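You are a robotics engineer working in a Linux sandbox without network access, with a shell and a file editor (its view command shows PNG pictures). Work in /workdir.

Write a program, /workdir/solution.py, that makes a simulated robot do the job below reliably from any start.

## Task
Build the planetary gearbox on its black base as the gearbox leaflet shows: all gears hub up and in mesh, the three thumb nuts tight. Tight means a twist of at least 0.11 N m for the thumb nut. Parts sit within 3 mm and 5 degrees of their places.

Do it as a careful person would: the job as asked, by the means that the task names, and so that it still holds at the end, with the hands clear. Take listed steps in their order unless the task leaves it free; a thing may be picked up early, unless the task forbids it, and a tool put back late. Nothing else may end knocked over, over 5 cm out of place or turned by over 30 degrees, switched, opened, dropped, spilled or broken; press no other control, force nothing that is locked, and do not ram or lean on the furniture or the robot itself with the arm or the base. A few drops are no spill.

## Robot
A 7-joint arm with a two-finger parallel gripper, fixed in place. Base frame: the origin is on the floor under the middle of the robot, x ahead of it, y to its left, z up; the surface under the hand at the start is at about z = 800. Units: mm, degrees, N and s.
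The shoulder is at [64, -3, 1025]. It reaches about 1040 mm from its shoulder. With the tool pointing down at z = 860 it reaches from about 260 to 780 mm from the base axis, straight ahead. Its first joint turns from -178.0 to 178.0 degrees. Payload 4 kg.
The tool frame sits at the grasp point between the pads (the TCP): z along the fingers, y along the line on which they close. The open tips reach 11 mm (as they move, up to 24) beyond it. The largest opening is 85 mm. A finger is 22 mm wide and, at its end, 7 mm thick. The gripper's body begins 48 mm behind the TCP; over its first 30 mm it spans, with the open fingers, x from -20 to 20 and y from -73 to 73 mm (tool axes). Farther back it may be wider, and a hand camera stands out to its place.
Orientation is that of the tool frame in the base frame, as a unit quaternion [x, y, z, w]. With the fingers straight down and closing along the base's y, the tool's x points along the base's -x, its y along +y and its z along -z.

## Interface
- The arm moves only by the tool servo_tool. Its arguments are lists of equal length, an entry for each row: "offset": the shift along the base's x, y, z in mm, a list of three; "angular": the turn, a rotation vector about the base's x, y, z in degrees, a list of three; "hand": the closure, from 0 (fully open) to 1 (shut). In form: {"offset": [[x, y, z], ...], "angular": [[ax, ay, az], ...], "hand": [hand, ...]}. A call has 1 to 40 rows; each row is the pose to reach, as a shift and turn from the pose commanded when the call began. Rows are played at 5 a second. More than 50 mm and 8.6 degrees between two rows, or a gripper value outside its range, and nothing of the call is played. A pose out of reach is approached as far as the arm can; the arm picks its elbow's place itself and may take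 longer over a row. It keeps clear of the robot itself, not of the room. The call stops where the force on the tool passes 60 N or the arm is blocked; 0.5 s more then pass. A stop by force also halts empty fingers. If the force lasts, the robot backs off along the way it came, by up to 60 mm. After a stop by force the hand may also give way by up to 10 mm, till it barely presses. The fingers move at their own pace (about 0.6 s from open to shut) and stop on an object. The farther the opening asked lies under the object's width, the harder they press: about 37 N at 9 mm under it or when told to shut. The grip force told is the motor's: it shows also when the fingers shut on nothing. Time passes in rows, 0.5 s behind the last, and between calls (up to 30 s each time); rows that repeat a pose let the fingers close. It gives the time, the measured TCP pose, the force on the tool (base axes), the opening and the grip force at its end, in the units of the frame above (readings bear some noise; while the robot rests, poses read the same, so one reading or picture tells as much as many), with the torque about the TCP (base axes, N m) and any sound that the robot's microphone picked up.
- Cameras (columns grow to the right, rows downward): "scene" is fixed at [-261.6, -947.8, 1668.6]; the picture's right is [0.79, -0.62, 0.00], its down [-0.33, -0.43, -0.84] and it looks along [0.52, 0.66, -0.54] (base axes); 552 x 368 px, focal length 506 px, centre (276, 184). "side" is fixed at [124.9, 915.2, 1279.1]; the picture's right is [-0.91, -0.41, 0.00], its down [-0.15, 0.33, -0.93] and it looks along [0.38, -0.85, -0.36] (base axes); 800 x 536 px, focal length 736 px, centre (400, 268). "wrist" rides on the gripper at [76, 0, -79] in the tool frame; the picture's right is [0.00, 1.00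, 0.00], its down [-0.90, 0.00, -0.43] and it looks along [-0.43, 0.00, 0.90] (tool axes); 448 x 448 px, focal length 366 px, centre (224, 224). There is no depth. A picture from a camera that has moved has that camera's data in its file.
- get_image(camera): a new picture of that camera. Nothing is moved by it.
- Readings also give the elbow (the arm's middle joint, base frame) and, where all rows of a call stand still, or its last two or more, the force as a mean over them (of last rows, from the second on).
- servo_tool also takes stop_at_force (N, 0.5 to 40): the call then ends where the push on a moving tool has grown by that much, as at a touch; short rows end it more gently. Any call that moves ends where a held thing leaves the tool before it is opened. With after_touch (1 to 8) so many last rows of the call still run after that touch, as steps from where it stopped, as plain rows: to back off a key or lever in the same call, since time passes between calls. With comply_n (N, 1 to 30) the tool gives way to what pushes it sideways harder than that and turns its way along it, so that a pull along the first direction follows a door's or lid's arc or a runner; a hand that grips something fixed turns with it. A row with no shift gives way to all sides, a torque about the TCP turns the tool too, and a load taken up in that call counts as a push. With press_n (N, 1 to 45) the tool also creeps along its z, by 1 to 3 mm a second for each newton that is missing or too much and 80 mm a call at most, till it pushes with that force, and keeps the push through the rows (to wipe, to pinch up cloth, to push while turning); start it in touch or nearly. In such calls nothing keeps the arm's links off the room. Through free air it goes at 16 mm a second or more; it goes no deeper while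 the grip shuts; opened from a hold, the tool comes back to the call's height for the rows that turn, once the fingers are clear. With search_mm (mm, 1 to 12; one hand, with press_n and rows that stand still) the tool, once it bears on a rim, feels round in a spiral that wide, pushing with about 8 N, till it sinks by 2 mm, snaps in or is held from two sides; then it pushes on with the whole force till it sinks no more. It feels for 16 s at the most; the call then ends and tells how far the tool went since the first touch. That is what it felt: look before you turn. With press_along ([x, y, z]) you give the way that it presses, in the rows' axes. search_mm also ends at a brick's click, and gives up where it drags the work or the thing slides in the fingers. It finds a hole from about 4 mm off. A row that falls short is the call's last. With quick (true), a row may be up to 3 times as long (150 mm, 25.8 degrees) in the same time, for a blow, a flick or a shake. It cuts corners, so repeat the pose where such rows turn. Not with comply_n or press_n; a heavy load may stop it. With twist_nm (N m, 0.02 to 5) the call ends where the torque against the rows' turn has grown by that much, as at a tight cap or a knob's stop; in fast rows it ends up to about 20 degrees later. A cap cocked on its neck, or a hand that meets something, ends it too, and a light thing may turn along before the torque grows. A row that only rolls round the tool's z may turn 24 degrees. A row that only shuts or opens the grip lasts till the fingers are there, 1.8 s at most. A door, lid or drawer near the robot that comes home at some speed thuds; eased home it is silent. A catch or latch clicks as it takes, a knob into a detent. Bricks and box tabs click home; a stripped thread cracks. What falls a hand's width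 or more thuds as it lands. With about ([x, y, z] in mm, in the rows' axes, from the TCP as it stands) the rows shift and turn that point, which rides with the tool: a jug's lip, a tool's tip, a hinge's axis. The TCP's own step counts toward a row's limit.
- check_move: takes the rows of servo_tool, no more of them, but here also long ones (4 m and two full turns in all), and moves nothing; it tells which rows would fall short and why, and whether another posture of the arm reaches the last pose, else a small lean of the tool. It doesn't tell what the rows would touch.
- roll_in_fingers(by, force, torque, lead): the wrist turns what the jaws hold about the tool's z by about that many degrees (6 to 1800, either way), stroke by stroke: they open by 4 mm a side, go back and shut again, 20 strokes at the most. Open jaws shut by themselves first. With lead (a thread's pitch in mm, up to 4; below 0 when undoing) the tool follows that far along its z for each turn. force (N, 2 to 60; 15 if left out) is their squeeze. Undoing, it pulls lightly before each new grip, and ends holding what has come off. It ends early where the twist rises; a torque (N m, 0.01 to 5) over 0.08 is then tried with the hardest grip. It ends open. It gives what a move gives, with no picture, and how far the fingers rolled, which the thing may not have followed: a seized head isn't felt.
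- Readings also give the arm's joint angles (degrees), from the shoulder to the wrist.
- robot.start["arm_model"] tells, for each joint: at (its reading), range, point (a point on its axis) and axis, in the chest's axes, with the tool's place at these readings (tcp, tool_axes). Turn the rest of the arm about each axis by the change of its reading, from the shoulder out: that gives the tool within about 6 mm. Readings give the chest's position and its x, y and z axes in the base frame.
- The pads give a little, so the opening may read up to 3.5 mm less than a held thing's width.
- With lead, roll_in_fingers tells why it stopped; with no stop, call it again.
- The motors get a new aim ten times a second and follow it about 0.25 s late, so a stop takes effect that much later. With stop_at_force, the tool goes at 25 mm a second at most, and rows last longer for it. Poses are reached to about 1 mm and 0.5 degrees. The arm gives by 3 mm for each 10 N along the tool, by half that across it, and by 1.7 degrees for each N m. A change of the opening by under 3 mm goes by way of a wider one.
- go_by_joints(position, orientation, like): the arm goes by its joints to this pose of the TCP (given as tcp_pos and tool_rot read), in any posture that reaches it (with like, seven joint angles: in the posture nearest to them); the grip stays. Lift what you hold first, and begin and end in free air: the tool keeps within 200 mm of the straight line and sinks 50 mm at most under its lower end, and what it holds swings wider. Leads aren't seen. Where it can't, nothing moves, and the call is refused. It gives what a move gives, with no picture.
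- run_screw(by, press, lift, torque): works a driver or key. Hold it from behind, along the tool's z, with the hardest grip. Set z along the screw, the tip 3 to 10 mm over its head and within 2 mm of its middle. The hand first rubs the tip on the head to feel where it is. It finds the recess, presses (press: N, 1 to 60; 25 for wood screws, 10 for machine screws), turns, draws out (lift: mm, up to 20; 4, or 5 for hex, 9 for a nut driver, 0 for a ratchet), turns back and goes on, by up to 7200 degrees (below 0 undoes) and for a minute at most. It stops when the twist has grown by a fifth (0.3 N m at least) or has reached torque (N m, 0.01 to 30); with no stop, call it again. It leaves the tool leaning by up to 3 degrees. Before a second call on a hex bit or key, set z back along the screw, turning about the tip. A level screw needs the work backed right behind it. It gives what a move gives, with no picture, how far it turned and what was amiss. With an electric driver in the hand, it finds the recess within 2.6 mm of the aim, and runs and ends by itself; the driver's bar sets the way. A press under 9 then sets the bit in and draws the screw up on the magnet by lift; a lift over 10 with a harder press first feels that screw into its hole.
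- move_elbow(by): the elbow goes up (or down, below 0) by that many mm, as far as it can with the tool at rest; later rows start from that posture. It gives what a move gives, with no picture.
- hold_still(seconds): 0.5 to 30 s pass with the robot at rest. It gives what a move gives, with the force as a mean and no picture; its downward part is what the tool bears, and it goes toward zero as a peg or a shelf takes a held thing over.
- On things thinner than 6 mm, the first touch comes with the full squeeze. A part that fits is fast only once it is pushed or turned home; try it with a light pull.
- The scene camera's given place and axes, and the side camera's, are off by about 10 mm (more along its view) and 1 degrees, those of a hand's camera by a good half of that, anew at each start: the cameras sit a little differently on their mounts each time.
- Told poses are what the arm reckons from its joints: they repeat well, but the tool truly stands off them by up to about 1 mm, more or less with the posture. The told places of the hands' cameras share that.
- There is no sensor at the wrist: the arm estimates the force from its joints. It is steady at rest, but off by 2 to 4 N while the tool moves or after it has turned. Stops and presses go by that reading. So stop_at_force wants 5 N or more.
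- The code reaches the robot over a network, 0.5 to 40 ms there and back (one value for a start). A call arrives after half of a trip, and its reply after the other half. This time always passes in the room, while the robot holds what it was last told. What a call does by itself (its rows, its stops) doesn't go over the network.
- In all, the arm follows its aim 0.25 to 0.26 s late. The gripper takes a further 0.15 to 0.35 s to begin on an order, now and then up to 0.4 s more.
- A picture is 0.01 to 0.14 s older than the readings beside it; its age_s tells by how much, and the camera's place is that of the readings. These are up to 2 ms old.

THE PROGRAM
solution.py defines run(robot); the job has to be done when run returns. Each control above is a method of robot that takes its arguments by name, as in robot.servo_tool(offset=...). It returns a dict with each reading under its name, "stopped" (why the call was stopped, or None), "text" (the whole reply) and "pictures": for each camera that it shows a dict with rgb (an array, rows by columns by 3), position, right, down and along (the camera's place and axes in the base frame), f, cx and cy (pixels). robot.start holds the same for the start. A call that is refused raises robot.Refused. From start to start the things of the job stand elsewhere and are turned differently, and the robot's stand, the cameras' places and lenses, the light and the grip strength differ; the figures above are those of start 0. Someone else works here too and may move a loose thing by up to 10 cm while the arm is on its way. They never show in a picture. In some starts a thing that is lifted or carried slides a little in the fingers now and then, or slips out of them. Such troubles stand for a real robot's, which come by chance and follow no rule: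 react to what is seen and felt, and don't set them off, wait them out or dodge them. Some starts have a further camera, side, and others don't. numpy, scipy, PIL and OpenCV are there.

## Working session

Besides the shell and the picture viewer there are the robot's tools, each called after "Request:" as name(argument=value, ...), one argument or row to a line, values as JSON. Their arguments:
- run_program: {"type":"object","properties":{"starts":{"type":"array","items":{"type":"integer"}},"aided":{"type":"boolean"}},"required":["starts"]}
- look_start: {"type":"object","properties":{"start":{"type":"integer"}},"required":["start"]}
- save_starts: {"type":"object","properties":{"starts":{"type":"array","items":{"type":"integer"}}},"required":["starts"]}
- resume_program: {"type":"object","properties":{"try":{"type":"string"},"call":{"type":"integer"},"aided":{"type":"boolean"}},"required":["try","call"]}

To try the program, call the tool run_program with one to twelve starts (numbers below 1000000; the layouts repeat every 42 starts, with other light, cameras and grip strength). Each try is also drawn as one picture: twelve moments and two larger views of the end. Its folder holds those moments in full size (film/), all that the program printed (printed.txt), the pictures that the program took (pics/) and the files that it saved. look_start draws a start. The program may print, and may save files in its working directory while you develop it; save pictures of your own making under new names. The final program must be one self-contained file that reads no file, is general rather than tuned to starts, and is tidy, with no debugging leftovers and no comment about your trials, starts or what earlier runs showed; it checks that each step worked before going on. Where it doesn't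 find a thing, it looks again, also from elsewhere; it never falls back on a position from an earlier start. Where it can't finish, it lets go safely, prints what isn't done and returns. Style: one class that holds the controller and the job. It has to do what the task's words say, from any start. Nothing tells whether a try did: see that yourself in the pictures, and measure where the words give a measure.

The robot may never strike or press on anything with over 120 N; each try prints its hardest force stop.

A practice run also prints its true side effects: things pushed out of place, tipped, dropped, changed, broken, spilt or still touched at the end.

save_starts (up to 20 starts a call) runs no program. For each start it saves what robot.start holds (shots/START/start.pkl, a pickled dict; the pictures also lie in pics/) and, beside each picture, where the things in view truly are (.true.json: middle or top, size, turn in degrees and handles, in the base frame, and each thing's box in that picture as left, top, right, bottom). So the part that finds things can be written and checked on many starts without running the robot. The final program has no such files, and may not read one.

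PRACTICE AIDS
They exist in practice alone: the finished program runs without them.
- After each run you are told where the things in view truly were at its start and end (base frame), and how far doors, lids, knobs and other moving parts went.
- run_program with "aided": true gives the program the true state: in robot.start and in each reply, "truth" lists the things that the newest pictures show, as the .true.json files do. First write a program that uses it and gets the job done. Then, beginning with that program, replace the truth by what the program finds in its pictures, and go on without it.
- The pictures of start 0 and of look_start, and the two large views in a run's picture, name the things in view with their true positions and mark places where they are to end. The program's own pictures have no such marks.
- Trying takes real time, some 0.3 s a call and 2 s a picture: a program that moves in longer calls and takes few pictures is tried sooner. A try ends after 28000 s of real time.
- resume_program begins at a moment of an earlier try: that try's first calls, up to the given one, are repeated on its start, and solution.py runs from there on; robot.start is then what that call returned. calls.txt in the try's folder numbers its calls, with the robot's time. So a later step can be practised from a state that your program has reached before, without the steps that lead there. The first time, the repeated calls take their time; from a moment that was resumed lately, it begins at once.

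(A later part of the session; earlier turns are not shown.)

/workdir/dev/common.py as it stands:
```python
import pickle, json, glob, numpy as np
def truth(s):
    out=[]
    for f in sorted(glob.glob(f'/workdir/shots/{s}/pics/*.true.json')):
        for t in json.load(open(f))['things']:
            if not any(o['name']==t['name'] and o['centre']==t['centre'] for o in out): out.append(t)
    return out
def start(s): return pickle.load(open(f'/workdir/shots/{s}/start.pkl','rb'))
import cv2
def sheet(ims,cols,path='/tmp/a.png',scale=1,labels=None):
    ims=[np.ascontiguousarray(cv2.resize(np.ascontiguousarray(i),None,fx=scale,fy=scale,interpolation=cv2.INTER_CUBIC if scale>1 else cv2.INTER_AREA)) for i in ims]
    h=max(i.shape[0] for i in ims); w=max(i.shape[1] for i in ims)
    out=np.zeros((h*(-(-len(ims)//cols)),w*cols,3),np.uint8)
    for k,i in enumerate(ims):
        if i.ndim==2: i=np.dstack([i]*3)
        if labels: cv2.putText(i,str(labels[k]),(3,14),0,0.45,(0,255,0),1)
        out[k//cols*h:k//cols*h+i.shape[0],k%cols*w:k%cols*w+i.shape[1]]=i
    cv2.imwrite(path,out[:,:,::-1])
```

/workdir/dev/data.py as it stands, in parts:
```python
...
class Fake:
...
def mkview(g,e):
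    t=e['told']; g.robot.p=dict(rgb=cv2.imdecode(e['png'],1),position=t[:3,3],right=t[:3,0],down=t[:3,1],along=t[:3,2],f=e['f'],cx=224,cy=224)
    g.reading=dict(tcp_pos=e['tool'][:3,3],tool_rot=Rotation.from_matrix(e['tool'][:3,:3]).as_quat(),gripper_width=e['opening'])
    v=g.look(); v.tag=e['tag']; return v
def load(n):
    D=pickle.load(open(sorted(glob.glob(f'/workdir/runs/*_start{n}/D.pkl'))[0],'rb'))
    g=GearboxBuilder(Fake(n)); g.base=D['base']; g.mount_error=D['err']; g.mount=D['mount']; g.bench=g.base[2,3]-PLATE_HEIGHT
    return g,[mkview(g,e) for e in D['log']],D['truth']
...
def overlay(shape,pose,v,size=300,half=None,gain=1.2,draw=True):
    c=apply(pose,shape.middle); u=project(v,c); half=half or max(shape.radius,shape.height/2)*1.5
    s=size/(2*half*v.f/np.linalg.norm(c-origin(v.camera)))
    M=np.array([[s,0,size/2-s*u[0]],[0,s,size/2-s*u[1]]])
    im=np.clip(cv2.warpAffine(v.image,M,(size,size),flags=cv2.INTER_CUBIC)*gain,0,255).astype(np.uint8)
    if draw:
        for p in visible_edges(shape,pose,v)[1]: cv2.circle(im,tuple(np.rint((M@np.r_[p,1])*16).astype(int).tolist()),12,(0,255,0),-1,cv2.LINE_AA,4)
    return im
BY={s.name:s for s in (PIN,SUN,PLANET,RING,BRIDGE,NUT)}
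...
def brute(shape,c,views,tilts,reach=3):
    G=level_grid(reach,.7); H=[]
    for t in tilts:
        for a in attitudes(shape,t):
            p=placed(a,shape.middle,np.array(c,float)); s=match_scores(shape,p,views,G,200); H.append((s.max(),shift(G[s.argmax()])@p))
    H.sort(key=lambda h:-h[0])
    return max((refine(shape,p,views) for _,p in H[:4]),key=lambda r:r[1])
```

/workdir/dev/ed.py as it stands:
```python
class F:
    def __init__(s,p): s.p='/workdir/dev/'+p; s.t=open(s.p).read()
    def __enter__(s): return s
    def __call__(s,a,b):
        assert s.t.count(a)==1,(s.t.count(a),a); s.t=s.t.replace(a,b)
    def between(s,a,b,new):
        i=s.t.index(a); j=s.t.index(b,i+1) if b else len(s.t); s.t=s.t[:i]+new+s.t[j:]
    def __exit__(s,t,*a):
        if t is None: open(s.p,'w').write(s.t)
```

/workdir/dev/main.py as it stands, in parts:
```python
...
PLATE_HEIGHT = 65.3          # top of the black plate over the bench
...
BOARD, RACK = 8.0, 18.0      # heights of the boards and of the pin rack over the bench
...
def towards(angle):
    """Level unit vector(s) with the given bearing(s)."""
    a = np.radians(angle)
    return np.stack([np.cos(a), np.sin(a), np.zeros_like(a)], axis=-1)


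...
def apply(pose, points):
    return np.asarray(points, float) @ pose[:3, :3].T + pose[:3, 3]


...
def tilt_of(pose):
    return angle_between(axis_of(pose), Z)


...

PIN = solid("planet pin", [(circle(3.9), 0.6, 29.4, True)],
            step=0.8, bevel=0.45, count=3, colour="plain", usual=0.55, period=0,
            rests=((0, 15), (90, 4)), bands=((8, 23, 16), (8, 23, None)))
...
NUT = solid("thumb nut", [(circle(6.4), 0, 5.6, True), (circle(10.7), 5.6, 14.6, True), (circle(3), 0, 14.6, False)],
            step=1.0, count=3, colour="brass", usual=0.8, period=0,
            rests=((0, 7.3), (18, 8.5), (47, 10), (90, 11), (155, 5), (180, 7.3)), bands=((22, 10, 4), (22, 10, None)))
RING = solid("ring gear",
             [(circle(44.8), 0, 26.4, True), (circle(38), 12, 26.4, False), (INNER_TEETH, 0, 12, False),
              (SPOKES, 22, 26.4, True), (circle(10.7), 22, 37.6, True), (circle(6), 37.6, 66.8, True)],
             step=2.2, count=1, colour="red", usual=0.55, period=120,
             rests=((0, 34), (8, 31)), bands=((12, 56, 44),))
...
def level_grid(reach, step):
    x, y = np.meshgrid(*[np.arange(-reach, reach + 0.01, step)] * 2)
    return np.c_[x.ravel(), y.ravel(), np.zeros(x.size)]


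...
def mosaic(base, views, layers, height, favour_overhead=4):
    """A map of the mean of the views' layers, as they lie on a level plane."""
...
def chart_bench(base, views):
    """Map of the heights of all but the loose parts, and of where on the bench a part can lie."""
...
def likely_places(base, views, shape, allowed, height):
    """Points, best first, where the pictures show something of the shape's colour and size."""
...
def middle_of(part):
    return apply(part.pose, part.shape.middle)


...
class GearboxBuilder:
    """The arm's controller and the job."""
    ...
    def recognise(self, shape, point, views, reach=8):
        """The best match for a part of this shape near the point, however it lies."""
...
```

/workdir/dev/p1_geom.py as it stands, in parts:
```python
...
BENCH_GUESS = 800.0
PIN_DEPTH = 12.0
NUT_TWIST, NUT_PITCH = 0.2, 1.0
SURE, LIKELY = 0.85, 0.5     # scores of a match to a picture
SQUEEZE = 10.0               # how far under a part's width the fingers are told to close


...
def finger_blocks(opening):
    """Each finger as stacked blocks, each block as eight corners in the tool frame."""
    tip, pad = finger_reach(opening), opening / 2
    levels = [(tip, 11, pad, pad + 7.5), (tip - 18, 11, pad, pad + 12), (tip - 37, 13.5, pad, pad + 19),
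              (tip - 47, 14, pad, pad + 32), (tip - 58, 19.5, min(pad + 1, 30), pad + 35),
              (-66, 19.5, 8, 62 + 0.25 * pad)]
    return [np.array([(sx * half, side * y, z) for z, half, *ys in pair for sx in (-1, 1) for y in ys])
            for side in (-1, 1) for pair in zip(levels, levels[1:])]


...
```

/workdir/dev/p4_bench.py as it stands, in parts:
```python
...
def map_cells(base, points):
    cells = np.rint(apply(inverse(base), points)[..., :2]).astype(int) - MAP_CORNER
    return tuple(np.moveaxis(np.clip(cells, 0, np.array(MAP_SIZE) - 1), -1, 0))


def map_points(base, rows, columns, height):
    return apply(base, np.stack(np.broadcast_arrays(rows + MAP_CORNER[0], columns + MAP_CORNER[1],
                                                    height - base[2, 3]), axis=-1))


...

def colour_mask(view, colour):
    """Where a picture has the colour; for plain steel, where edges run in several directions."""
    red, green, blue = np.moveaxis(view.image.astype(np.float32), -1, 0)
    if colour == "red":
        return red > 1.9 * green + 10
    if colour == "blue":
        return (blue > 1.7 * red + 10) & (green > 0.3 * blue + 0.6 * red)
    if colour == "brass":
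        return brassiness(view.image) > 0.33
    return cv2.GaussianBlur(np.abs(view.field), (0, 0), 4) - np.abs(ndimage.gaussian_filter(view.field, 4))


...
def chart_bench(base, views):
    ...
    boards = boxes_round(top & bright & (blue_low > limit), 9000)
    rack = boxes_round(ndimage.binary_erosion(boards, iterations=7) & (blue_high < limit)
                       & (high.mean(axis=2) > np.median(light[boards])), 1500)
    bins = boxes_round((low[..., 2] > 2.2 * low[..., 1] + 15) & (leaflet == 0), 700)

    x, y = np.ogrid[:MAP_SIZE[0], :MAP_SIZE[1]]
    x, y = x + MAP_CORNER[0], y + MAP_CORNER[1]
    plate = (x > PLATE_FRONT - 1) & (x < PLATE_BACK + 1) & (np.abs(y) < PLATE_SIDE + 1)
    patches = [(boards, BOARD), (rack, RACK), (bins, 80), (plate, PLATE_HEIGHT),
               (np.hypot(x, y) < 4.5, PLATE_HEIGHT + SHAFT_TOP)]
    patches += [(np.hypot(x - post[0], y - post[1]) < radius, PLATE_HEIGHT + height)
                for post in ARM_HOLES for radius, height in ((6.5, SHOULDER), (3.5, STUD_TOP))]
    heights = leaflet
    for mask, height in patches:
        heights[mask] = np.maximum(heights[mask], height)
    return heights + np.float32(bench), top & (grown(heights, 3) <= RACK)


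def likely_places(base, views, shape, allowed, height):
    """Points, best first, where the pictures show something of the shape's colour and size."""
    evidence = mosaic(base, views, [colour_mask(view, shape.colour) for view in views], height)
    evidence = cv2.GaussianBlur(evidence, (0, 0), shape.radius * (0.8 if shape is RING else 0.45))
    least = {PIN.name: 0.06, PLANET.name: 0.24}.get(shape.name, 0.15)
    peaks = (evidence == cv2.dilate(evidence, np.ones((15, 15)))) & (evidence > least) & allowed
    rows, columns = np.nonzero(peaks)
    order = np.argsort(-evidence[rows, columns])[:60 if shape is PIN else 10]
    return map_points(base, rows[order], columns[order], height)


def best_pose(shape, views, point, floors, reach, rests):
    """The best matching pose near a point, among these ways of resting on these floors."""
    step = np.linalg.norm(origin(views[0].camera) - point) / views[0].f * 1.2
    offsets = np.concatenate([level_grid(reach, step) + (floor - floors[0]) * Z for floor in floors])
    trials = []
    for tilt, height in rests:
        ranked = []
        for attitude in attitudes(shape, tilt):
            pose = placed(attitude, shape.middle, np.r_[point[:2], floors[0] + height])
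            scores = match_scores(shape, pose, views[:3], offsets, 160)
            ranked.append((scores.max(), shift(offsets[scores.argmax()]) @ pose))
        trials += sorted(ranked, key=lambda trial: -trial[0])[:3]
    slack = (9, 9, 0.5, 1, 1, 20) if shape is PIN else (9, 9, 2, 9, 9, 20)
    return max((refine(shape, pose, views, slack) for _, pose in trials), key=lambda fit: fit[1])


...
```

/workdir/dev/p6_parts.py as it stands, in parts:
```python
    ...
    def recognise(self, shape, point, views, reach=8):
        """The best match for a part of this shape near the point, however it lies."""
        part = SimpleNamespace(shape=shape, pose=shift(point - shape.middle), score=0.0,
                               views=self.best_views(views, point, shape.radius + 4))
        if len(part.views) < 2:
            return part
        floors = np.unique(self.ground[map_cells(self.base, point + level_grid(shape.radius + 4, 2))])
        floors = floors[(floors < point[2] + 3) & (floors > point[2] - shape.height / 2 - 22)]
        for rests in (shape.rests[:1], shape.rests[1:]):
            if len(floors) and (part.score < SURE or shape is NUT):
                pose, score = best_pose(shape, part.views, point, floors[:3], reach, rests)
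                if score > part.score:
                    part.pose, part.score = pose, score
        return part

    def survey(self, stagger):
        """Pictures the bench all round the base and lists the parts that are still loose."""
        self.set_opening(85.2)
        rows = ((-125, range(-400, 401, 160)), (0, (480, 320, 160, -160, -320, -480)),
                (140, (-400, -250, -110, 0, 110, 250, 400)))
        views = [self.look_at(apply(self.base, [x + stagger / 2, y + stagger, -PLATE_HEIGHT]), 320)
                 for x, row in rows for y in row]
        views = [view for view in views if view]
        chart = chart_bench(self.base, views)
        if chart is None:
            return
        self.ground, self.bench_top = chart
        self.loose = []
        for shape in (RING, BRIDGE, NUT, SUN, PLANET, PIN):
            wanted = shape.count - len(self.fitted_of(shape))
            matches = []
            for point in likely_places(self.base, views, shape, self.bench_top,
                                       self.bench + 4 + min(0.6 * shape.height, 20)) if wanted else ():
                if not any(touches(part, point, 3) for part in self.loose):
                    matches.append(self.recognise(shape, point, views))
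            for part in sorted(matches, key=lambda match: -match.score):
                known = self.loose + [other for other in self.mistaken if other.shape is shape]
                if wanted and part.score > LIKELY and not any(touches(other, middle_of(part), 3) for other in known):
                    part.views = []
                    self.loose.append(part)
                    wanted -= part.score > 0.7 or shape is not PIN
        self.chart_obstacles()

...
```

```bash
cd /workdir/runs; grep -v '^   #' 009_start3/log.txt | cut -c1-200 | sed 's/v-1 //'
```

```text
@1 GJ 7.70 [ 0.3  0.3  0.5 -0.2 -0.2  0.3  0.2] [ 0.1 -0.2 -0.2] [0.11 0.34 0.01]
@1 clock: 7.7
tcp_pos: [450.1, -0.2, 1099.8]
tool_rot: [1.0, 0.0, -0.003, -0.001]
force: [4.0, 0.7, -0.1]
wrist_torque: [0.15, 0.76, 0.41]
gripper_width: 85.1
grip_force: 0.0
joint angles: [0.1, 10.8, 0.5, 84.5, -0.2, 85.0, 0.4]
elbow: [139.0, -5.1, 1437.9]
chest position: [-0.1, 0.1, 1024.7]
chest axes: [[1.0, 0.0, 0.0], [0.0, 1.0, 0.0], [0.0, 0.0, 1.0]]
@2 GJ 8.20 [-1.3 -0.  -1.7  0.1  0.3 -0.1 -0.5] [0.  0.4 0.1] [ 0.08 -0.14 -0.26]
@3 GJ 15.70 [ 3.8 -0.1  4.5  0.3 -0.7 -0.1  0.9] [-0.1  0.3 -0.1] [-0.19 -0.17  0.28]
@4 GJ 8.30 [-1.1  0.4 -1.9 -0.4  0.8  0.2 -0.8] [ 0.3  0.7 -0.5] [-0.07  0.22  0.  ]
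@5 GJ 4.00 [ 0.8  0.1  1.3 -0.2 -0.4  0.1  0.4] [-0.1 -0.6 -0.2] [0.04 0.11 0.01]
@6 GJ 0.80 [ 0.8  0.2  1.2 -0.3 -0.3  0.3  0.1] [ 0.3 -0.3 -0.2] [-0.04  0.25 -0.11]
@7 GJ 2.30 [-0.2 -0.1 -0.6  0.2  0.3 -0.3 -0.3] [0.2 0.8 0. ] [-0.11 -0.23  0.13]
@12 clock: 65.4
tcp_pos: [519.5, 0.2, 1030.4]
tool_rot: [1.0, -0.001, -0.001, -0.001]
force: [3.2, 0.7, -0.3]
wrist_torque: [0.27, 0.54, 0.54]
gripper_width: 85.1
grip_force: 0.0
joint angles: [-0.4, 21.6, -0.2, 82.4, 0.0, 76.1, 0.1]
elbow: [214.9, -6.0, 1415.9]
out of reach, approached as far as the arm can: row 1
chest position: [-0.1, 0.1, 1024.7]
chest axes: [[1.0, 0.0, 0.0], [0.0, 1.0, 0.0], [0.0 0.90
@13 GJ 0.70 [-0.2  0.  -0.2 -0.1 -0.   0.2 -0.1] [-0.5  0.2  0.3] [ 0.11  0.11 -0.1 ]
@14 ST [0.3 0.  0. ] 2 err [-0.8  0.2  0.4] [ 0.11  0.11 -0.1 ] [3.3, 0.5, -0.4]
@15 ST [0.3 0.  0. ] 2 err [ 0.4 -0.   0.2] [ 0.11  0.11 -0.1 ] [4.2, -0.8, -0.7]
@16 ST [0.3 0.  0. ] 2 err [ 0.1 -0.   0.3] [ 0.11  0.11 -0.1 ] [4.1, -0.9, -0.8]
@17 ST [0.3 0.  0. ] 2 err [-0.2 -0.   0.2] [ 0.11  0.11 -0.1 ] [3.7, -0.5, -1.1]
@18 ST [0.3 0.  0. ] 2 err [-0.5 -0.   0.2] [ 0.11  0.11 -0.1 ] [3.6, -0.6, -1.1]
@19 ST [0.3 0.  0. ] 2 err [-0.1  0.6  0.5] [ 0.11  0.11 -0.1 ] [3.3, -0.6, -0.4]
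@20 ST [-0.3 -0.  -0. ] 2 err [0.2 0.5 0.5] [ 0.11  0.11 -0.1 ] [3.5, -0.2, -0.4]
@21 ST [-0.3 -0.  -0. ] 2 err [-0.3 -0.1  0.5] [ 0.11  0.11 -0.1 ] [5.3, -0.5, 0.7]
@22 ST [-0.3 -0.  -0. ] 2 err [-0.  -0.1  0.4] [ 0.11  0.11 -0.1 ] [5.5, -0.6, 0.4]
@23 ST [-0.3 -0.  -0. ] 2 err [ 0.3 -0.1  0.5] [ 0.11  0.11 -0.1 ] [5.8, -0.2, 0.7]
@24 ST [-0.3 -0.  -0. ] 2 err [ 0.6 -0.1  0.5] [ 0.11  0.11 -0.1 ] [5.7, -0.2, 0.4]
@25 ST [-0.3 -0.  -0. ] 2 err [0.1 0.2 0. ] [ 0.11  0.11 -0.1 ] [4.7, 0.2, 0.6]
@26 ST [-0.3 -0.  -0. ] 2 err [ 0.4  0.2 -0.1] [ 0.11  0.11 -0.1 ] [5.2, 0.4, 0.6]
@27 ST [-0.3 -0.  -0. ] 2 err [0.7 0.2 0. ] [ 0.11  0.11 -0.1 ] [5.0, 0.4, 0.6]
@28 ST [0.  0.3 0. ] 2 err [ 0.7 -0.1 -0.1] [ 0.11  0.11 -0.1 ] [4.9, 0.4, 0.5]
@29 ST [0.  0.3 0. ] 2 err [-0.1  0.2  0.3] [ 0.11  0.11 -0.1 ] [5.3, 0.5, -0.3]
@30 ST [0.  0.3 0. ] 2 err [-0.1 -0.1  0.2] [ 0.11  0.11 -0.1 ] [5.0, 0.8, -0.3]
@31 ST [0.  0.3 0. ] 2 err [-0.1 -0.4  0.2] [ 0.11  0.11 -0.1 ] [5.5, 1.0, -0.1]
@32 ST [0.  0.3 0. ] 2 err [-0.1 -0.7  0.2] [ 0.11  0.11 -0.1 ] [5.3, 1.1, -0.1]
@33 ST [0.  0.3 0. ] 2 err [-0.7  0.   0. ] [ 0.11  0.11 -0.1 ] [5.4, 0.2, -0.7]
@34 ST [-0.  -0.3 -0. ] 2 err [-0.7  0.2 -0.1] [ 0.11  0.11 -0.1 ] [5.3, 0.1, -0.6]
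@35 ST [-0.  -0.3 -0. ] 2 err [-0.  -0.5 -0.1] [ 0.11  0.11 -0.1 ] [4.5, 1.1, -1.3]
@36 ST [-0.  -0.3 -0. ] 2 err [-0.  -0.1 -0.1] [ 0.11  0.11 -0.1 ] [4.5, 0.7, -1.7]
@37 ST [-0.  -0.3 -0. ] 2 err [-0.   0.2 -0.1] [ 0.11  0.11 -0.1 ] [4.9, 0.6, -2.1]
@38 ST [-0.  -0.3 -0. ] 2 err [-0.   0.5 -0.1] [ 0.11  0.11 -0.1 ] [4.7, 0.1, -1.8]
@39 ST [-0.  -0.3 -0. ] 2 err [ 0.6 -0.3  0. ] [ 0.11  0.11 -0.1 ] [4.6, 0.1, -1.2]
@40 ST [-0.  -0.3 -0. ] 2 err [-0.3 -0.3 -0.1] [ 0.11  0.11 -0.1 ] [5.1, -0.3, -0.9]
@41 ST [-0.  -0.3 -0. ] 2 err [-0.3  0.1 -0.1] [ 0.11  0.11 -0.1 ] [5.3, 0.0, -0.6]
@42 ST [0.  0.  0.3] 2 err [-0.3  0.1 -0.5] [ 0.11  0.11 -0.1 ] [5.5, -0.1, -0.7]
@43 ST [0.  0.  0.3] 2 err [-0.2  0.2  0.2] [ 0.11  0.11 -0.1 ] [5.6, -1.0, -1.0]
@44 ST [0.  0.  0.3] 2 err [-0.2  0.2 -0.2] [ 0.11  0.11 -0.1 ] [5.0, -0.5, -1.2]
@45 ST [0.  0.  0.3] 2 err [-0.2  0.2 -0.5] [ 0.11  0.11 -0.1 ] [5.4, -0.6, -1.2]
@46 ST [0.  0.  0.3] 2 err [-0.2  0.2 -0.8] [ 0.11  0.11 -0.1 ] [5.3, -0.4, -1.3]
@47 ST [0.  0.  0.3] 2 err [-0.3  0.   0.4] [ 0.11  0.11 -0.1 ] [4.8, -0.8, -1.2]
@48 ST [-0.  -0.  -0.3] 2 err [-0.3  0.   0.6] [ 0.11  0.11 -0.1 ] [4.6, -0.5, -0.7]
@49 ST [-0.  -0.  -0.3] 2 err [-0.3 -0.1 -0.2] [ 0.11  0.11 -0.1 ] [4.9, -0.5, -1.0]
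@50 ST [-0.  -0.  -0.3] 2 err [-0.3 -0.1  0.2] [ 0.11  0.11 -0.1 ] [5.3, -0.2, -1.1]
@51 ST [-0.  -0.  -0.3] 2 err [-0.3 -0.1  0.5] [ 0.11  0.11 -0.1 ] [5.6, -0.2, -0.8]
@52 ST [-0.  -0.  -0.3] 2 err [-0.3 -0.1  0.8] [ 0.11  0.11 -0.1 ] [5.6, -0.2, -1.0]
@53 ST [-0.  -0.  -0.3] 2 err [-0.1  0.1 -0.4] [ 0.11  0.11 -0.1 ] [6.4, -0.2, 0.8]
@54 ST [-0.  -0.  -0.3] 2 err [-0.1  0.1  0. ] [ 0.11  0.11 -0.1 ] [6.4, 0.2, 0.3]
@55 ST [-0.  -0.  -0.3] 2 err [-0.1  0.1  0.3] [ 0.11  0.11 -0.1 ] [6.3, 0.4, 0.0]
@56 ST [ 0.  0. 20.] 2 err [-0.2 -0.1  0.4] [ 0.11 -0.   -0.1 ] [3.1, 1.5, -1.4]
@57 ST [0. 0. 0.] 10 err [-0.3 -0.1  0.1] [ 0.11  0.11 -0.1 ] [4.0, 1.3, -1.9]
@58 ST [ -0.  -0. -20.] 2 err [-0.3 -0.1  0.1] [ 0.11  0.11 -0.1 ] [3.6, -0.3, 0.7]
@59 ST [0. 0. 0.] 10 err [-0.3 -0.1  0.3] [ 0.11  0.11 -0.1 ] [3.2, 0.1, 0.7]
@60 ST [ 0.  0. 20.] 4 err [-0.5  0.   0.2] [ 0.11 -0.   -0.1 ] [3.8, -0.3, -0.6]
@61 ST [0. 0. 0.] 10 err [-0.6  0.   0. ] [ 0.11  0.11 -0.1 ] [4.5, -0.9, -0.6]
@62 ST [ -0.  -0. -20.] 4 err [-0.3  0.3 -0.3] [ 0.11  0.11 -0.1 ] [4.3, -0.3, 0.3]
@63 ST [0. 0. 0.] 10 err [-0.2  0.3 -0.1] [ 0.11  0.11 -0.1 ] [3.8, -0.2, 0.2]
@64 ST [ 0.  0. 20.] 10 err [-0.3  0.1  0.3] [ 0.11 -0.   -0.1 ] [3.5, -0.5, -1.8]
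@65 ST [0. 0. 0.] 10 err [-0.3  0.1  0.1] [ 0.11  0.11 -0.1 ] [2.4, 0.0, -1.4]
@66 ST [ -0.  -0. -20.] 10 err [-0.4  0.1 -0.3] [ 0.11  0.11 -0.1 ] [5.4, 0.6, 0.0]
@67 ST [0. 0. 0.] 10 err [-0.4  0.1 -0.2] [ 0.11  0.11 -0.1 ] [4.7, 0.5, 0.4]
@68 ST [-0. -0. -2.] 3 err [-0.3  0.  -0.3] [ 0.11  0.11 -0.1 ] [4.3, -0.3, 0.6]
@69 ST [-0. -0. -2.] 3 err [-0.1  0.2  0.1] [ 0.11  0.11 -0.1 ] [4.4, -0.1, 0.3]
@70 ST [-0. -0. -2.] 3 err [-0.2  0.  -0.5] [ 0.11  0.11 -0.1 ] [4.7, 0.4, 0.4]
@71 ST [-0. -0. -2.] 3 err [-0.   0.   0.1] [ 0.11  0.11 -0.1 ] [4.7, 0.0, -0.8]
@72 ST [-0. -0. -2.] 3 err [-0.   0.2  0.2] [ 0.11  0.11 -0.1 ] [3.8, 1.0, 0.9]
@73 ST [-0. -0. -2.] 3 err [-0.1  0.2  0.1] [ 0.11  0.11 -0.1 ] [4.1, 0.6, -0.2]
@74 ST [0. 0. 0.] 25 err [-0.1  0.2  0.2] [ 0.11  0.11 -0.1 ] [3.8, 1.2, -0.2]
@75 ST [0. 0. 0.] 25 err [-0.1  0.2  0.2] [ 0.11  0.11 -0.1 ] [4.2, 0.5, -0.7]
@76 ST [0. 0. 0.] 25 err [-0.1  0.2  0.2] [ 0.11  0.11 -0.1 ] [4.9, 0.4, -0.8]
@77 DITHER 1.00 err [-0.3  0.6 -0. ] [ 0.11  0.11 -0.1 ] [3.9, -0.1, -0.7]
@78 DITHER 1.00 err [-0.3  0.3  0.1] [ 0.11  0.11 -0.1 ] [3.9, -0.1, 0.0]
@79 DITHER 2.00 err [0.3 0.2 0.1] [ 0.11  0.11 -0.1 ] [4.1, -0.9, -0.7]
@80 DITHER 2.00 err [ 0.4 -0.7 -0. ] [ 0.11  0.11 -0.1 ] [5.8, 1.1, -0.5]
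```

```bash
cd /workdir/runs; grep -v '^   #' 008_start3/log.txt | grep 'SURVEY\|^      planet pin' | head -50 | awk '{printf "%s |",$0}' | sed 's/      planet pin//g'; cd ../dev; cat >> data.py <<'EOF'
def loadrun(name):
    d=sorted(glob.glob(f'/workdir/runs/{name}'))[-1]; n=int(d.split('start')[-1]); E=[]
    with open(d+'/V.pkl','rb') as f:
        while True:
            try: E.append(pickle.load(f))
            except EOFError: break
    g=GearboxBuilder(Fake(n)); e=E[-1]; g.base=e['base']; g.mount_error=e['err']; g.mount=e['mount']
    if g.base is not None: g.bench=g.base[2,3]-PLATE_HEIGHT
    return g,E
EOF
export OMP_NUM_THREADS=1 OPENBLAS_NUM_THREADS=1; cat > t6.py <<'EOF'
from data import *
np.set_printoptions(precision=1,suppress=True)
g,E=loadrun('008_start3')
V=[mkview(g,e) for e in E[42:61]]
p=np.array([578,182,804.])
ground,top=chart_bench(g.base,V); g.ground=ground
L=likely_places(g.base,V,PIN,top,g.bench+22); d=np.linalg.norm((L-p)[:,:2],axis=1); print(d.argmin(),d.min(),len(L))
part=g.recognise(PIN,p+18*Z,V); print(middle_of(part),tilt_of(part.pose),part.score)
pose,s=brute(PIN,p,part.views,[90]); print(apply(pose,PIN.middle),s)
sheet([overlay(PIN,pose,v,half=40,draw=False) for v in part.views]+[overlay(PIN,pose,v,half=40) for v in part.views],4)
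EOF
python3 t6.py
```

```text
@61 v29 SURVEY  | [615. 289. 815.] t1 s1.12  | [580. 185. 815.] t1 s1.08  | [519. 164. 833.] t1 s0.72 |@160 v60 SURVEY  | [ 619. -591.  815.] t0 s0.62  | [525. 156. 813.] t89 s0.59  | [619.  45. 815.] t1 s0.58  | [517. 301. 813.] t91 s0.57  | [523. 292. 822.] t90 s0.53  | [ 700. -547.  815.] t1 s0.53 |@222 v85 SURVEY  | [520. 224. 833.] t3 s0.76 |@266 v107 SURVEY  | [619.  44. 815.] t1 s0.75 |54 11.23097539094437 60
[578.6 182.1 804.3] 89.97310487140737 0.7829956520958351
[578.7 182.2 804.6] 0.7761280395075629
```

View /tmp/a.png

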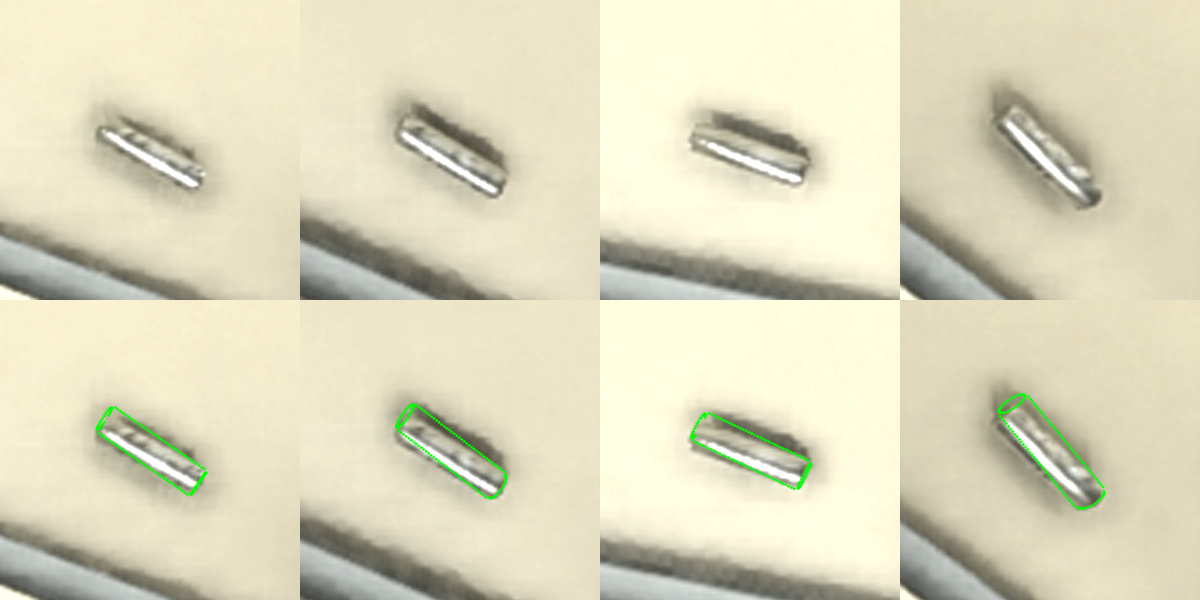

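```bash
cd /workdir/dev; export OMP_NUM_THREADS=1 OPENBLAS_NUM_THREADS=1; python3 - <<'EOF'
from common import *
import collections
R=collections.defaultdict(list)
for s in range(42):
    T=truth(s); b=[t for t in T if t['name']=='gearbox base'][0]
    if s==0: print(b)
    a=np.radians(b['yaw']+90) if 'yaw' in b else 0
    M=np.array([[np.cos(a),np.sin(a)],[-np.sin(a),np.cos(a)]])
    for t in T:
        d=M@(np.array(t['centre'][:2])-b['centre'][:2])+[7.3,0]
        R[t['name']].append(np.r_[d,t['centre'][2]-800,t['size']])
for n,v in R.items():
    v=np.array(v); print(f"{n:26s}",len(v),'x',v[:,0].min().round(),v[:,0].max().round(),'y',v[:,1].min().round(),v[:,1].max().round(),'|y|min',np.abs(v[:,1]).min().round(),'z',v[:,2].max().round(),'size',v[:,3:].max(0).round())
EOF
```

```text
{'name': 'gearbox base', 'centre': [520.0, 55.0, 860.0], 'size': [128.0, 118.0, 120.0], 'yaw': -90.0, 'tilt': 0, 'foot_top_z': [800.0, 920.0], 'box': [241, 162, 298, 217]}Traceback (most recent call last):
  File "<stdin>", line 5, in <module>
IndexError: list index out of range
```

```bash
cd /workdir/dev; export OMP_NUM_THREADS=1 OPENBLAS_NUM_THREADS=1; python3 - <<'EOF'
from common import *
import collections
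R=collections.defaultdict(list)
for s in range(42):
    T=truth(s); b=[t for t in T if t['name']=='gearbox base']
    if not b: continue
    b=b[0]; a=np.radians(b['yaw']+90)
    M=np.array([[np.cos(a),np.sin(a)],[-np.sin(a),np.cos(a)]])
    for t in T:
        d=M@(np.array(t['centre'][:2])-b['centre'][:2])+[7.3,0]
        R[t['name']].append(np.r_[d,t['centre'][2]-800,t['size']])
for n,v in R.items():
    v=np.array(v); print(f"{n:22s}",len(v),'x',v[:,0].min().round(),v[:,0].max().round(),'y',v[:,1].min().round(),v[:,1].max().round(),'z',v[:,2].max().round(),'size',v[:,3:].max(0).round())
EOF
```

```text
planet pin             98 x -179.0 181.0 y -120.0 441.0 z 23.0 size [ 8.  8. 30.]
planet gear            99 x -165.0 136.0 y -176.0 418.0 z 18.0 size [27. 27. 20.]
sun gear               33 x -163.0 116.0 y -98.0 401.0 z 18.0 size [27. 27. 21.]
ring gear              33 x -178.0 126.0 y -358.0 37.0 z 42.0 size [90. 89. 68.]
bearing bridge         33 x -155.0 73.0 y -435.0 -246.0 z 17.0 size [114. 101.  18.]
thumb nut              99 x -170.0 209.0 y -425.0 190.0 z 15.0 size [22. 22. 15.]
gear board             22 x -61.0 26.0 y 203.0 261.0 z 9.0 size [240. 110.  18.]
gearbox base           33 x 7.0 7.0 y 0.0 0.0 z 60.0 size [128. 118. 120.]
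ring board             17 x -58.0 -5.0 y -258.0 -238.0 z 4.0 size [270. 190.   8.]
gearbox leaflet        2 x 245.0 259.0 y 202.0 230.0 z 133.0 size [420. 193. 265.]
```

```bash
cd /workdir/dev; export OMP_NUM_THREADS=1 OPENBLAS_NUM_THREADS=1; cat > t6.py <<'EOF'
from data import *
import time
np.set_printoptions(precision=1,suppress=True)
def specks(view):
    grey=cv2.pyrDown(np.sqrt(view.image.mean(axis=2,dtype=np.float32)+8))
    lines=[cv2.line(np.zeros((29,29),np.uint8),*[np.rint(14+s*14*towards(a)[:2]).astype(int).tolist() for s in(-1,1)],1) for a in range(0,180,10)]
    op=np.max([cv2.morphologyEx(grey,cv2.MORPH_OPEN,l) for l in lines],0); cl=np.min([cv2.morphologyEx(grey,cv2.MORPH_CLOSE,l) for l in lines],0)
    r=cl-op
    return cv2.pyrUp(np.clip(r-0.15,0,1))
g,E=loadrun('008_start3')
V=[mkview(g,e) for e in E[42:61]]
ground,top=chart_bench(g.base,V)
t=time.time(); L=[specks(v) for v in V]; print(time.time()-t)
fl=np.minimum(ground,g.bench+RACK)[::2,::2]
m=mosaic(g.base,V,[v.image for v in V],g.bench+4,30)
a=mosaic(g.base,V,L,fl+4); b=mosaic(g.base,V,L,fl+18)
e=np.dstack([a,b,top*.3])
sheet([m[100:620].astype(np.uint8),np.clip(e[100:620]*255,0,255).astype(np.uint8)],1)
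EOF
python3 t6.py
```

```text
0.19683051109313965
```

View /tmp/a.png

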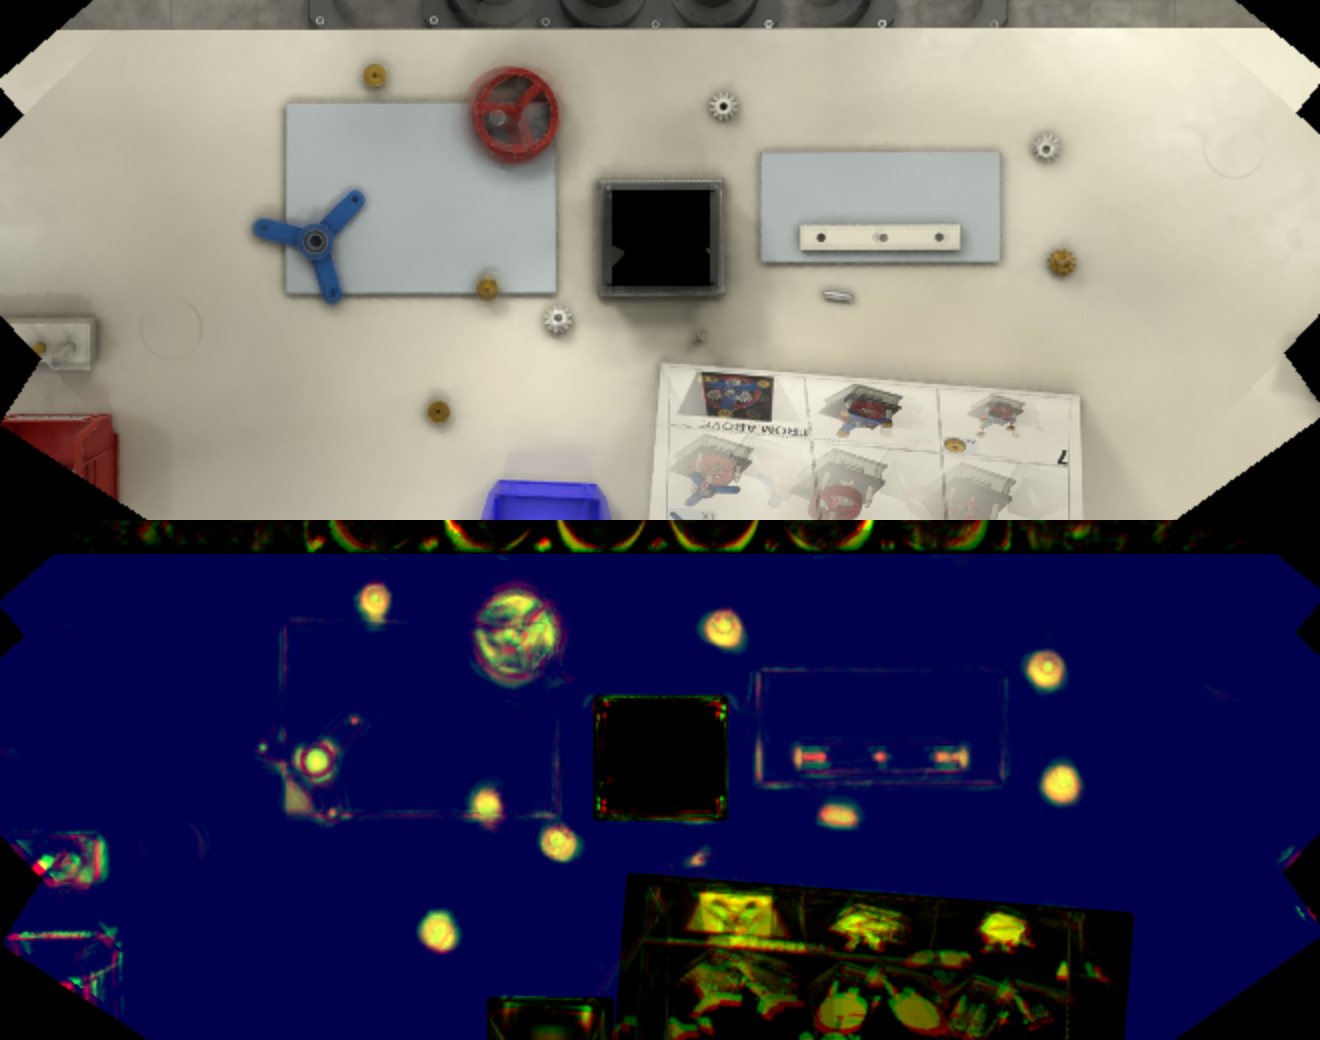

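```bash
cd /workdir/dev; export OMP_NUM_THREADS=1 OPENBLAS_NUM_THREADS=1; python3 - <<'EOF'
from ed import F
with F('p1_geom.py') as f:
    f('PIN_DEPTH = 12.0','PIN_DEPTH = 9.6')
    f("SQUEEZE = 10.0               # how far under a part's width the fingers are told to close\n","WIDE_OPEN = 85.2\n")
    f('''    levels = [(tip, 11, pad, pad + 7.5), (tip - 18, 11, pad, pad + 12), (tip - 37, 13.5, pad, pad + 19),
              (tip - 47, 14, pad, pad + 32), (tip - 58, 19.5, min(pad + 1, 30), pad + 35),
              (-66, 19.5, 8, 62 + 0.25 * pad)]''','''    levels = [(tip, 11, pad, pad + 7.2), (tip - 18, 11, pad, pad + 12), (tip - 37, 13.5, pad, pad + 19),
              (tip - 47, 14, pad, pad + 32), (tip - 58, 19.5, min(pad + 1, 30), pad + 35),
              (-66, 19.5, 8, 62 + 0.25 * pad)]''')
with F('p4_bench.py') as f:
    f.between('def colour_mask','    red, green','''def specks(image):
    """Contrast of all that is small in every direction; long edges and plain surfaces have none."""
    grey = cv2.pyrDown(np.sqrt(image.mean(axis=2, dtype=np.float32) + 8))
    ends = np.rint(14 * towards(np.arange(0, 180, 10.0))[:, :2]).astype(int)
    lines = [cv2.line(np.zeros((29, 29), np.uint8), (14 - end).tolist(), (14 + end).tolist(), 1) for end in ends]
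    without_dark = np.min([cv2.morphologyEx(grey, cv2.MORPH_CLOSE, line) for line in lines], axis=0)
    without_bright = np.max([cv2.morphologyEx(grey, cv2.MORPH_OPEN, line) for line in lines], axis=0)
    return cv2.pyrUp(np.clip(without_dark - without_bright - 0.15, 0, 1.5))


def colour_mask(view, colour):
    """Where a picture has the colour; plain steel is told by its contrast alone."""
''')
    f('    return cv2.GaussianBlur(np.abs(view.field), (0, 0), 4) - np.abs(ndimage.gaussian_filter(view.field, 4))','    return specks(view.image)')
    f('''(plate, PLATE_HEIGHT),
''','''(plate, PLATE_HEIGHT), (uncharted, 100),
''')
    f('''    patches = [(boards''','''    uncharted = (x > 300) | (y < -540) | (y > 580)
    patches = [(boards''')
    f.between('def likely_places','def best_pose','''def likely_places(base, views, shape, allowed, floors):
    """Points, best first, where the pictures show something of the shape's colour and size."""
    heights = floors + (20 if shape is RING else 7)
    evidence = mosaic(base, views, [colour_mask(view, shape.colour) for view in views], heights[::2, ::2])
    evidence = cv2.GaussianBlur(evidence * allowed, (0, 0), shape.radius * (0.8 if shape in (RING, PIN) else 0.45))
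    peaks = (evidence == cv2.dilate(evidence, np.ones((15, 15)))) & (evidence > (0.04 if shape is PIN else 0.12))
    rows, columns = np.nonzero(peaks)
    order = np.argsort(-evidence[rows, columns])[:60 if shape is PIN else 16]
    return map_points(base, rows[order], columns[order], heights[rows, columns][order])


''')
    f('shape in (RING, PIN)','shape is RING or shape is PIN')
with F('p6_parts.py') as f:
    f('''likely_places(self.base, views, shape, self.bench_top,
                                       self.bench + 4 + min(0.6 * shape.height, 20)) if wanted else ():''','''likely_places(self.base, views, shape, self.bench_top, self.floors) if wanted else ():''')
    f('''        self.ground, self.bench_top = chart
''','''        self.ground, self.bench_top = chart
        self.floors = np.where(self.ground > self.bench + RACK + 1, np.float32(self.bench), self.ground)
''')
    f('''        floors = np.unique(self.ground[map_cells(self.base, point + level_grid(shape.radius + 4, 2))])
        floors = floors[(floors < point[2] + 3) & (floors > point[2] - shape.height / 2 - 22)]
''','''        floors = np.unique(self.floors[map_cells(self.base, point + level_grid(shape.radius + 4, 2))])
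''')
    f('if len(floors) and (part.score < SURE or shape is NUT):','if part.score < SURE or shape is NUT:')
    f.t=f.t.replace('85.2','WIDE_OPEN')
EOF
cat > t7.py <<'EOF'
from data import *
import time,re
np.set_printoptions(precision=1,suppress=True)
def get(n):
    if n.isdigit(): g,V,T=load(int(n)); return g,V[11:],int(n)
    g,E=loadrun(n); k=[i for i,e in enumerate(E) if e['tag']=='survey'][:19]; k=[i for i in k if i<k[0]+19]
    return g,[mkview(g,E[i]) for i in k],int(n.split('start')[-1])
for n in sys.argv[1:]:
    g,V,s=get(n); it=iter(V+[None]*30)
    T=truth(s%42)
    g.look_at=lambda *a,**k: next(it); g.set_opening=lambda o:None
    t0=time.time(); g.survey(0); out=f'{n} {time.time()-t0:.0f}s:'
    used=set()
    for t in T:
        if t['name'] not in BY: continue
        m=[p for p in g.loose if p.shape.name==t['name'] and np.linalg.norm(middle_of(p)-t['centre'])<(18 if 'bridge' in t['name'] else 8)]
        used|={id(p) for p in m}
        if 'pin' in t['name']:
            L=likely_places(g.base,V,PIN,g.bench_top,g.floors); d=np.linalg.norm((L-t['centre'])[:,:2],axis=1); out+=f' pin#{d.argmin()}/{len(L)},{d.min():.0f}mm,{m[0].score if m else 0:.2f}'
        if not m: out+=f" MISS {t['name']} {t['centre']}"
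    print(out,'FALSE',[(p.shape.name[-3:],round(p.score,2)) for p in g.loose if id(p) not in used] if T else len(g.loose),flush=True)
EOF
(python3 t7.py 0 1 2 5 11 15 008_start3 > /tmp/o1 2>&1 &) ; sleep 3; python3 t7.py 26 33 40 008_start0 008_start8 008_start9 > /tmp/o2 2>&1; sleep 25; cat /tmp/o1 /tmp/o2
```

```text
0 20s: pin#14/60,4mm,1.07 pin#13/60,5mm,0.87 pin#9/60,2mm,1.06 FALSE []
1 20s: pin#9/60,5mm,1.00 pin#10/60,9mm,0.61 pin#11/60,3mm,1.07 FALSE [('pin', 0.67), ('pin', 0.56), ('pin', 0.54)]
2 27s: pin#9/60,3mm,1.35 pin#19/60,1mm,0.81 pin#8/60,2mm,1.57 MISS sun gear [577.0, 150.0, 815.0] MISS thumb nut [764.0, -200.0, 807.0] MISS thumb nut [819.0, -219.0, 807.0] FALSE [('nut', 0.57)]
5 22s: pin#5/60,3mm,1.04 pin#13/60,1mm,1.16 pin#7/60,3mm,0.90 FALSE []
11 21s: pin#21/59,8mm,0.00 MISS planet pin [516.0, 339.0, 815.0] pin#10/59,3mm,1.20 pin#8/59,1mm,1.09 FALSE [('pin', 0.74)]
15 26s: pin#5/52,2mm,1.09 pin#6/52,3mm,1.25 pin#8/52,5mm,1.00 MISS planet gear [529.0, 195.0, 816.0] FALSE []
008_start3 25s: pin#9/58,2mm,1.08 pin#22/58,5mm,0.00 MISS planet pin [620.0, 45.0, 815.0] pin#8/58,3mm,1.16 FALSE [('pin', 0.71)]
26 21s: pin#21/60,4mm,1.00 pin#8/60,2mm,1.42 pin#10/60,2mm,0.90 FALSE []
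33 20s: pin#8/60,3mm,1.29 pin#29/60,6mm,0.92 pin#11/60,2mm,0.94 FALSE []
40 22s: pin#18/60,5mm,1.01 MISS planet gear [430.0, 272.0, 810.0] pin#12/60,5mm,0.82 MISS planet gear [493.0, 53.0, 816.0] pin#15/60,3mm,0.92 FALSE []
008_start0 26s: pin#14/60,3mm,0.82 pin#13/60,6mm,0.77 pin#12/60,1mm,0.81 FALSE []
008_start8 26s: pin#9/60,3mm,1.09 pin#8/60,2mm,0.98 pin#11/60,6mm,0.00 MISS planet pin [624.0, 403.0, 815.0] FALSE [('pin', 0.71)]
008_start9 23s: pin#6/60,2mm,1.25 pin#10/60,2mm,1.06 pin#15/60,4mm,0.83 FALSE []
```

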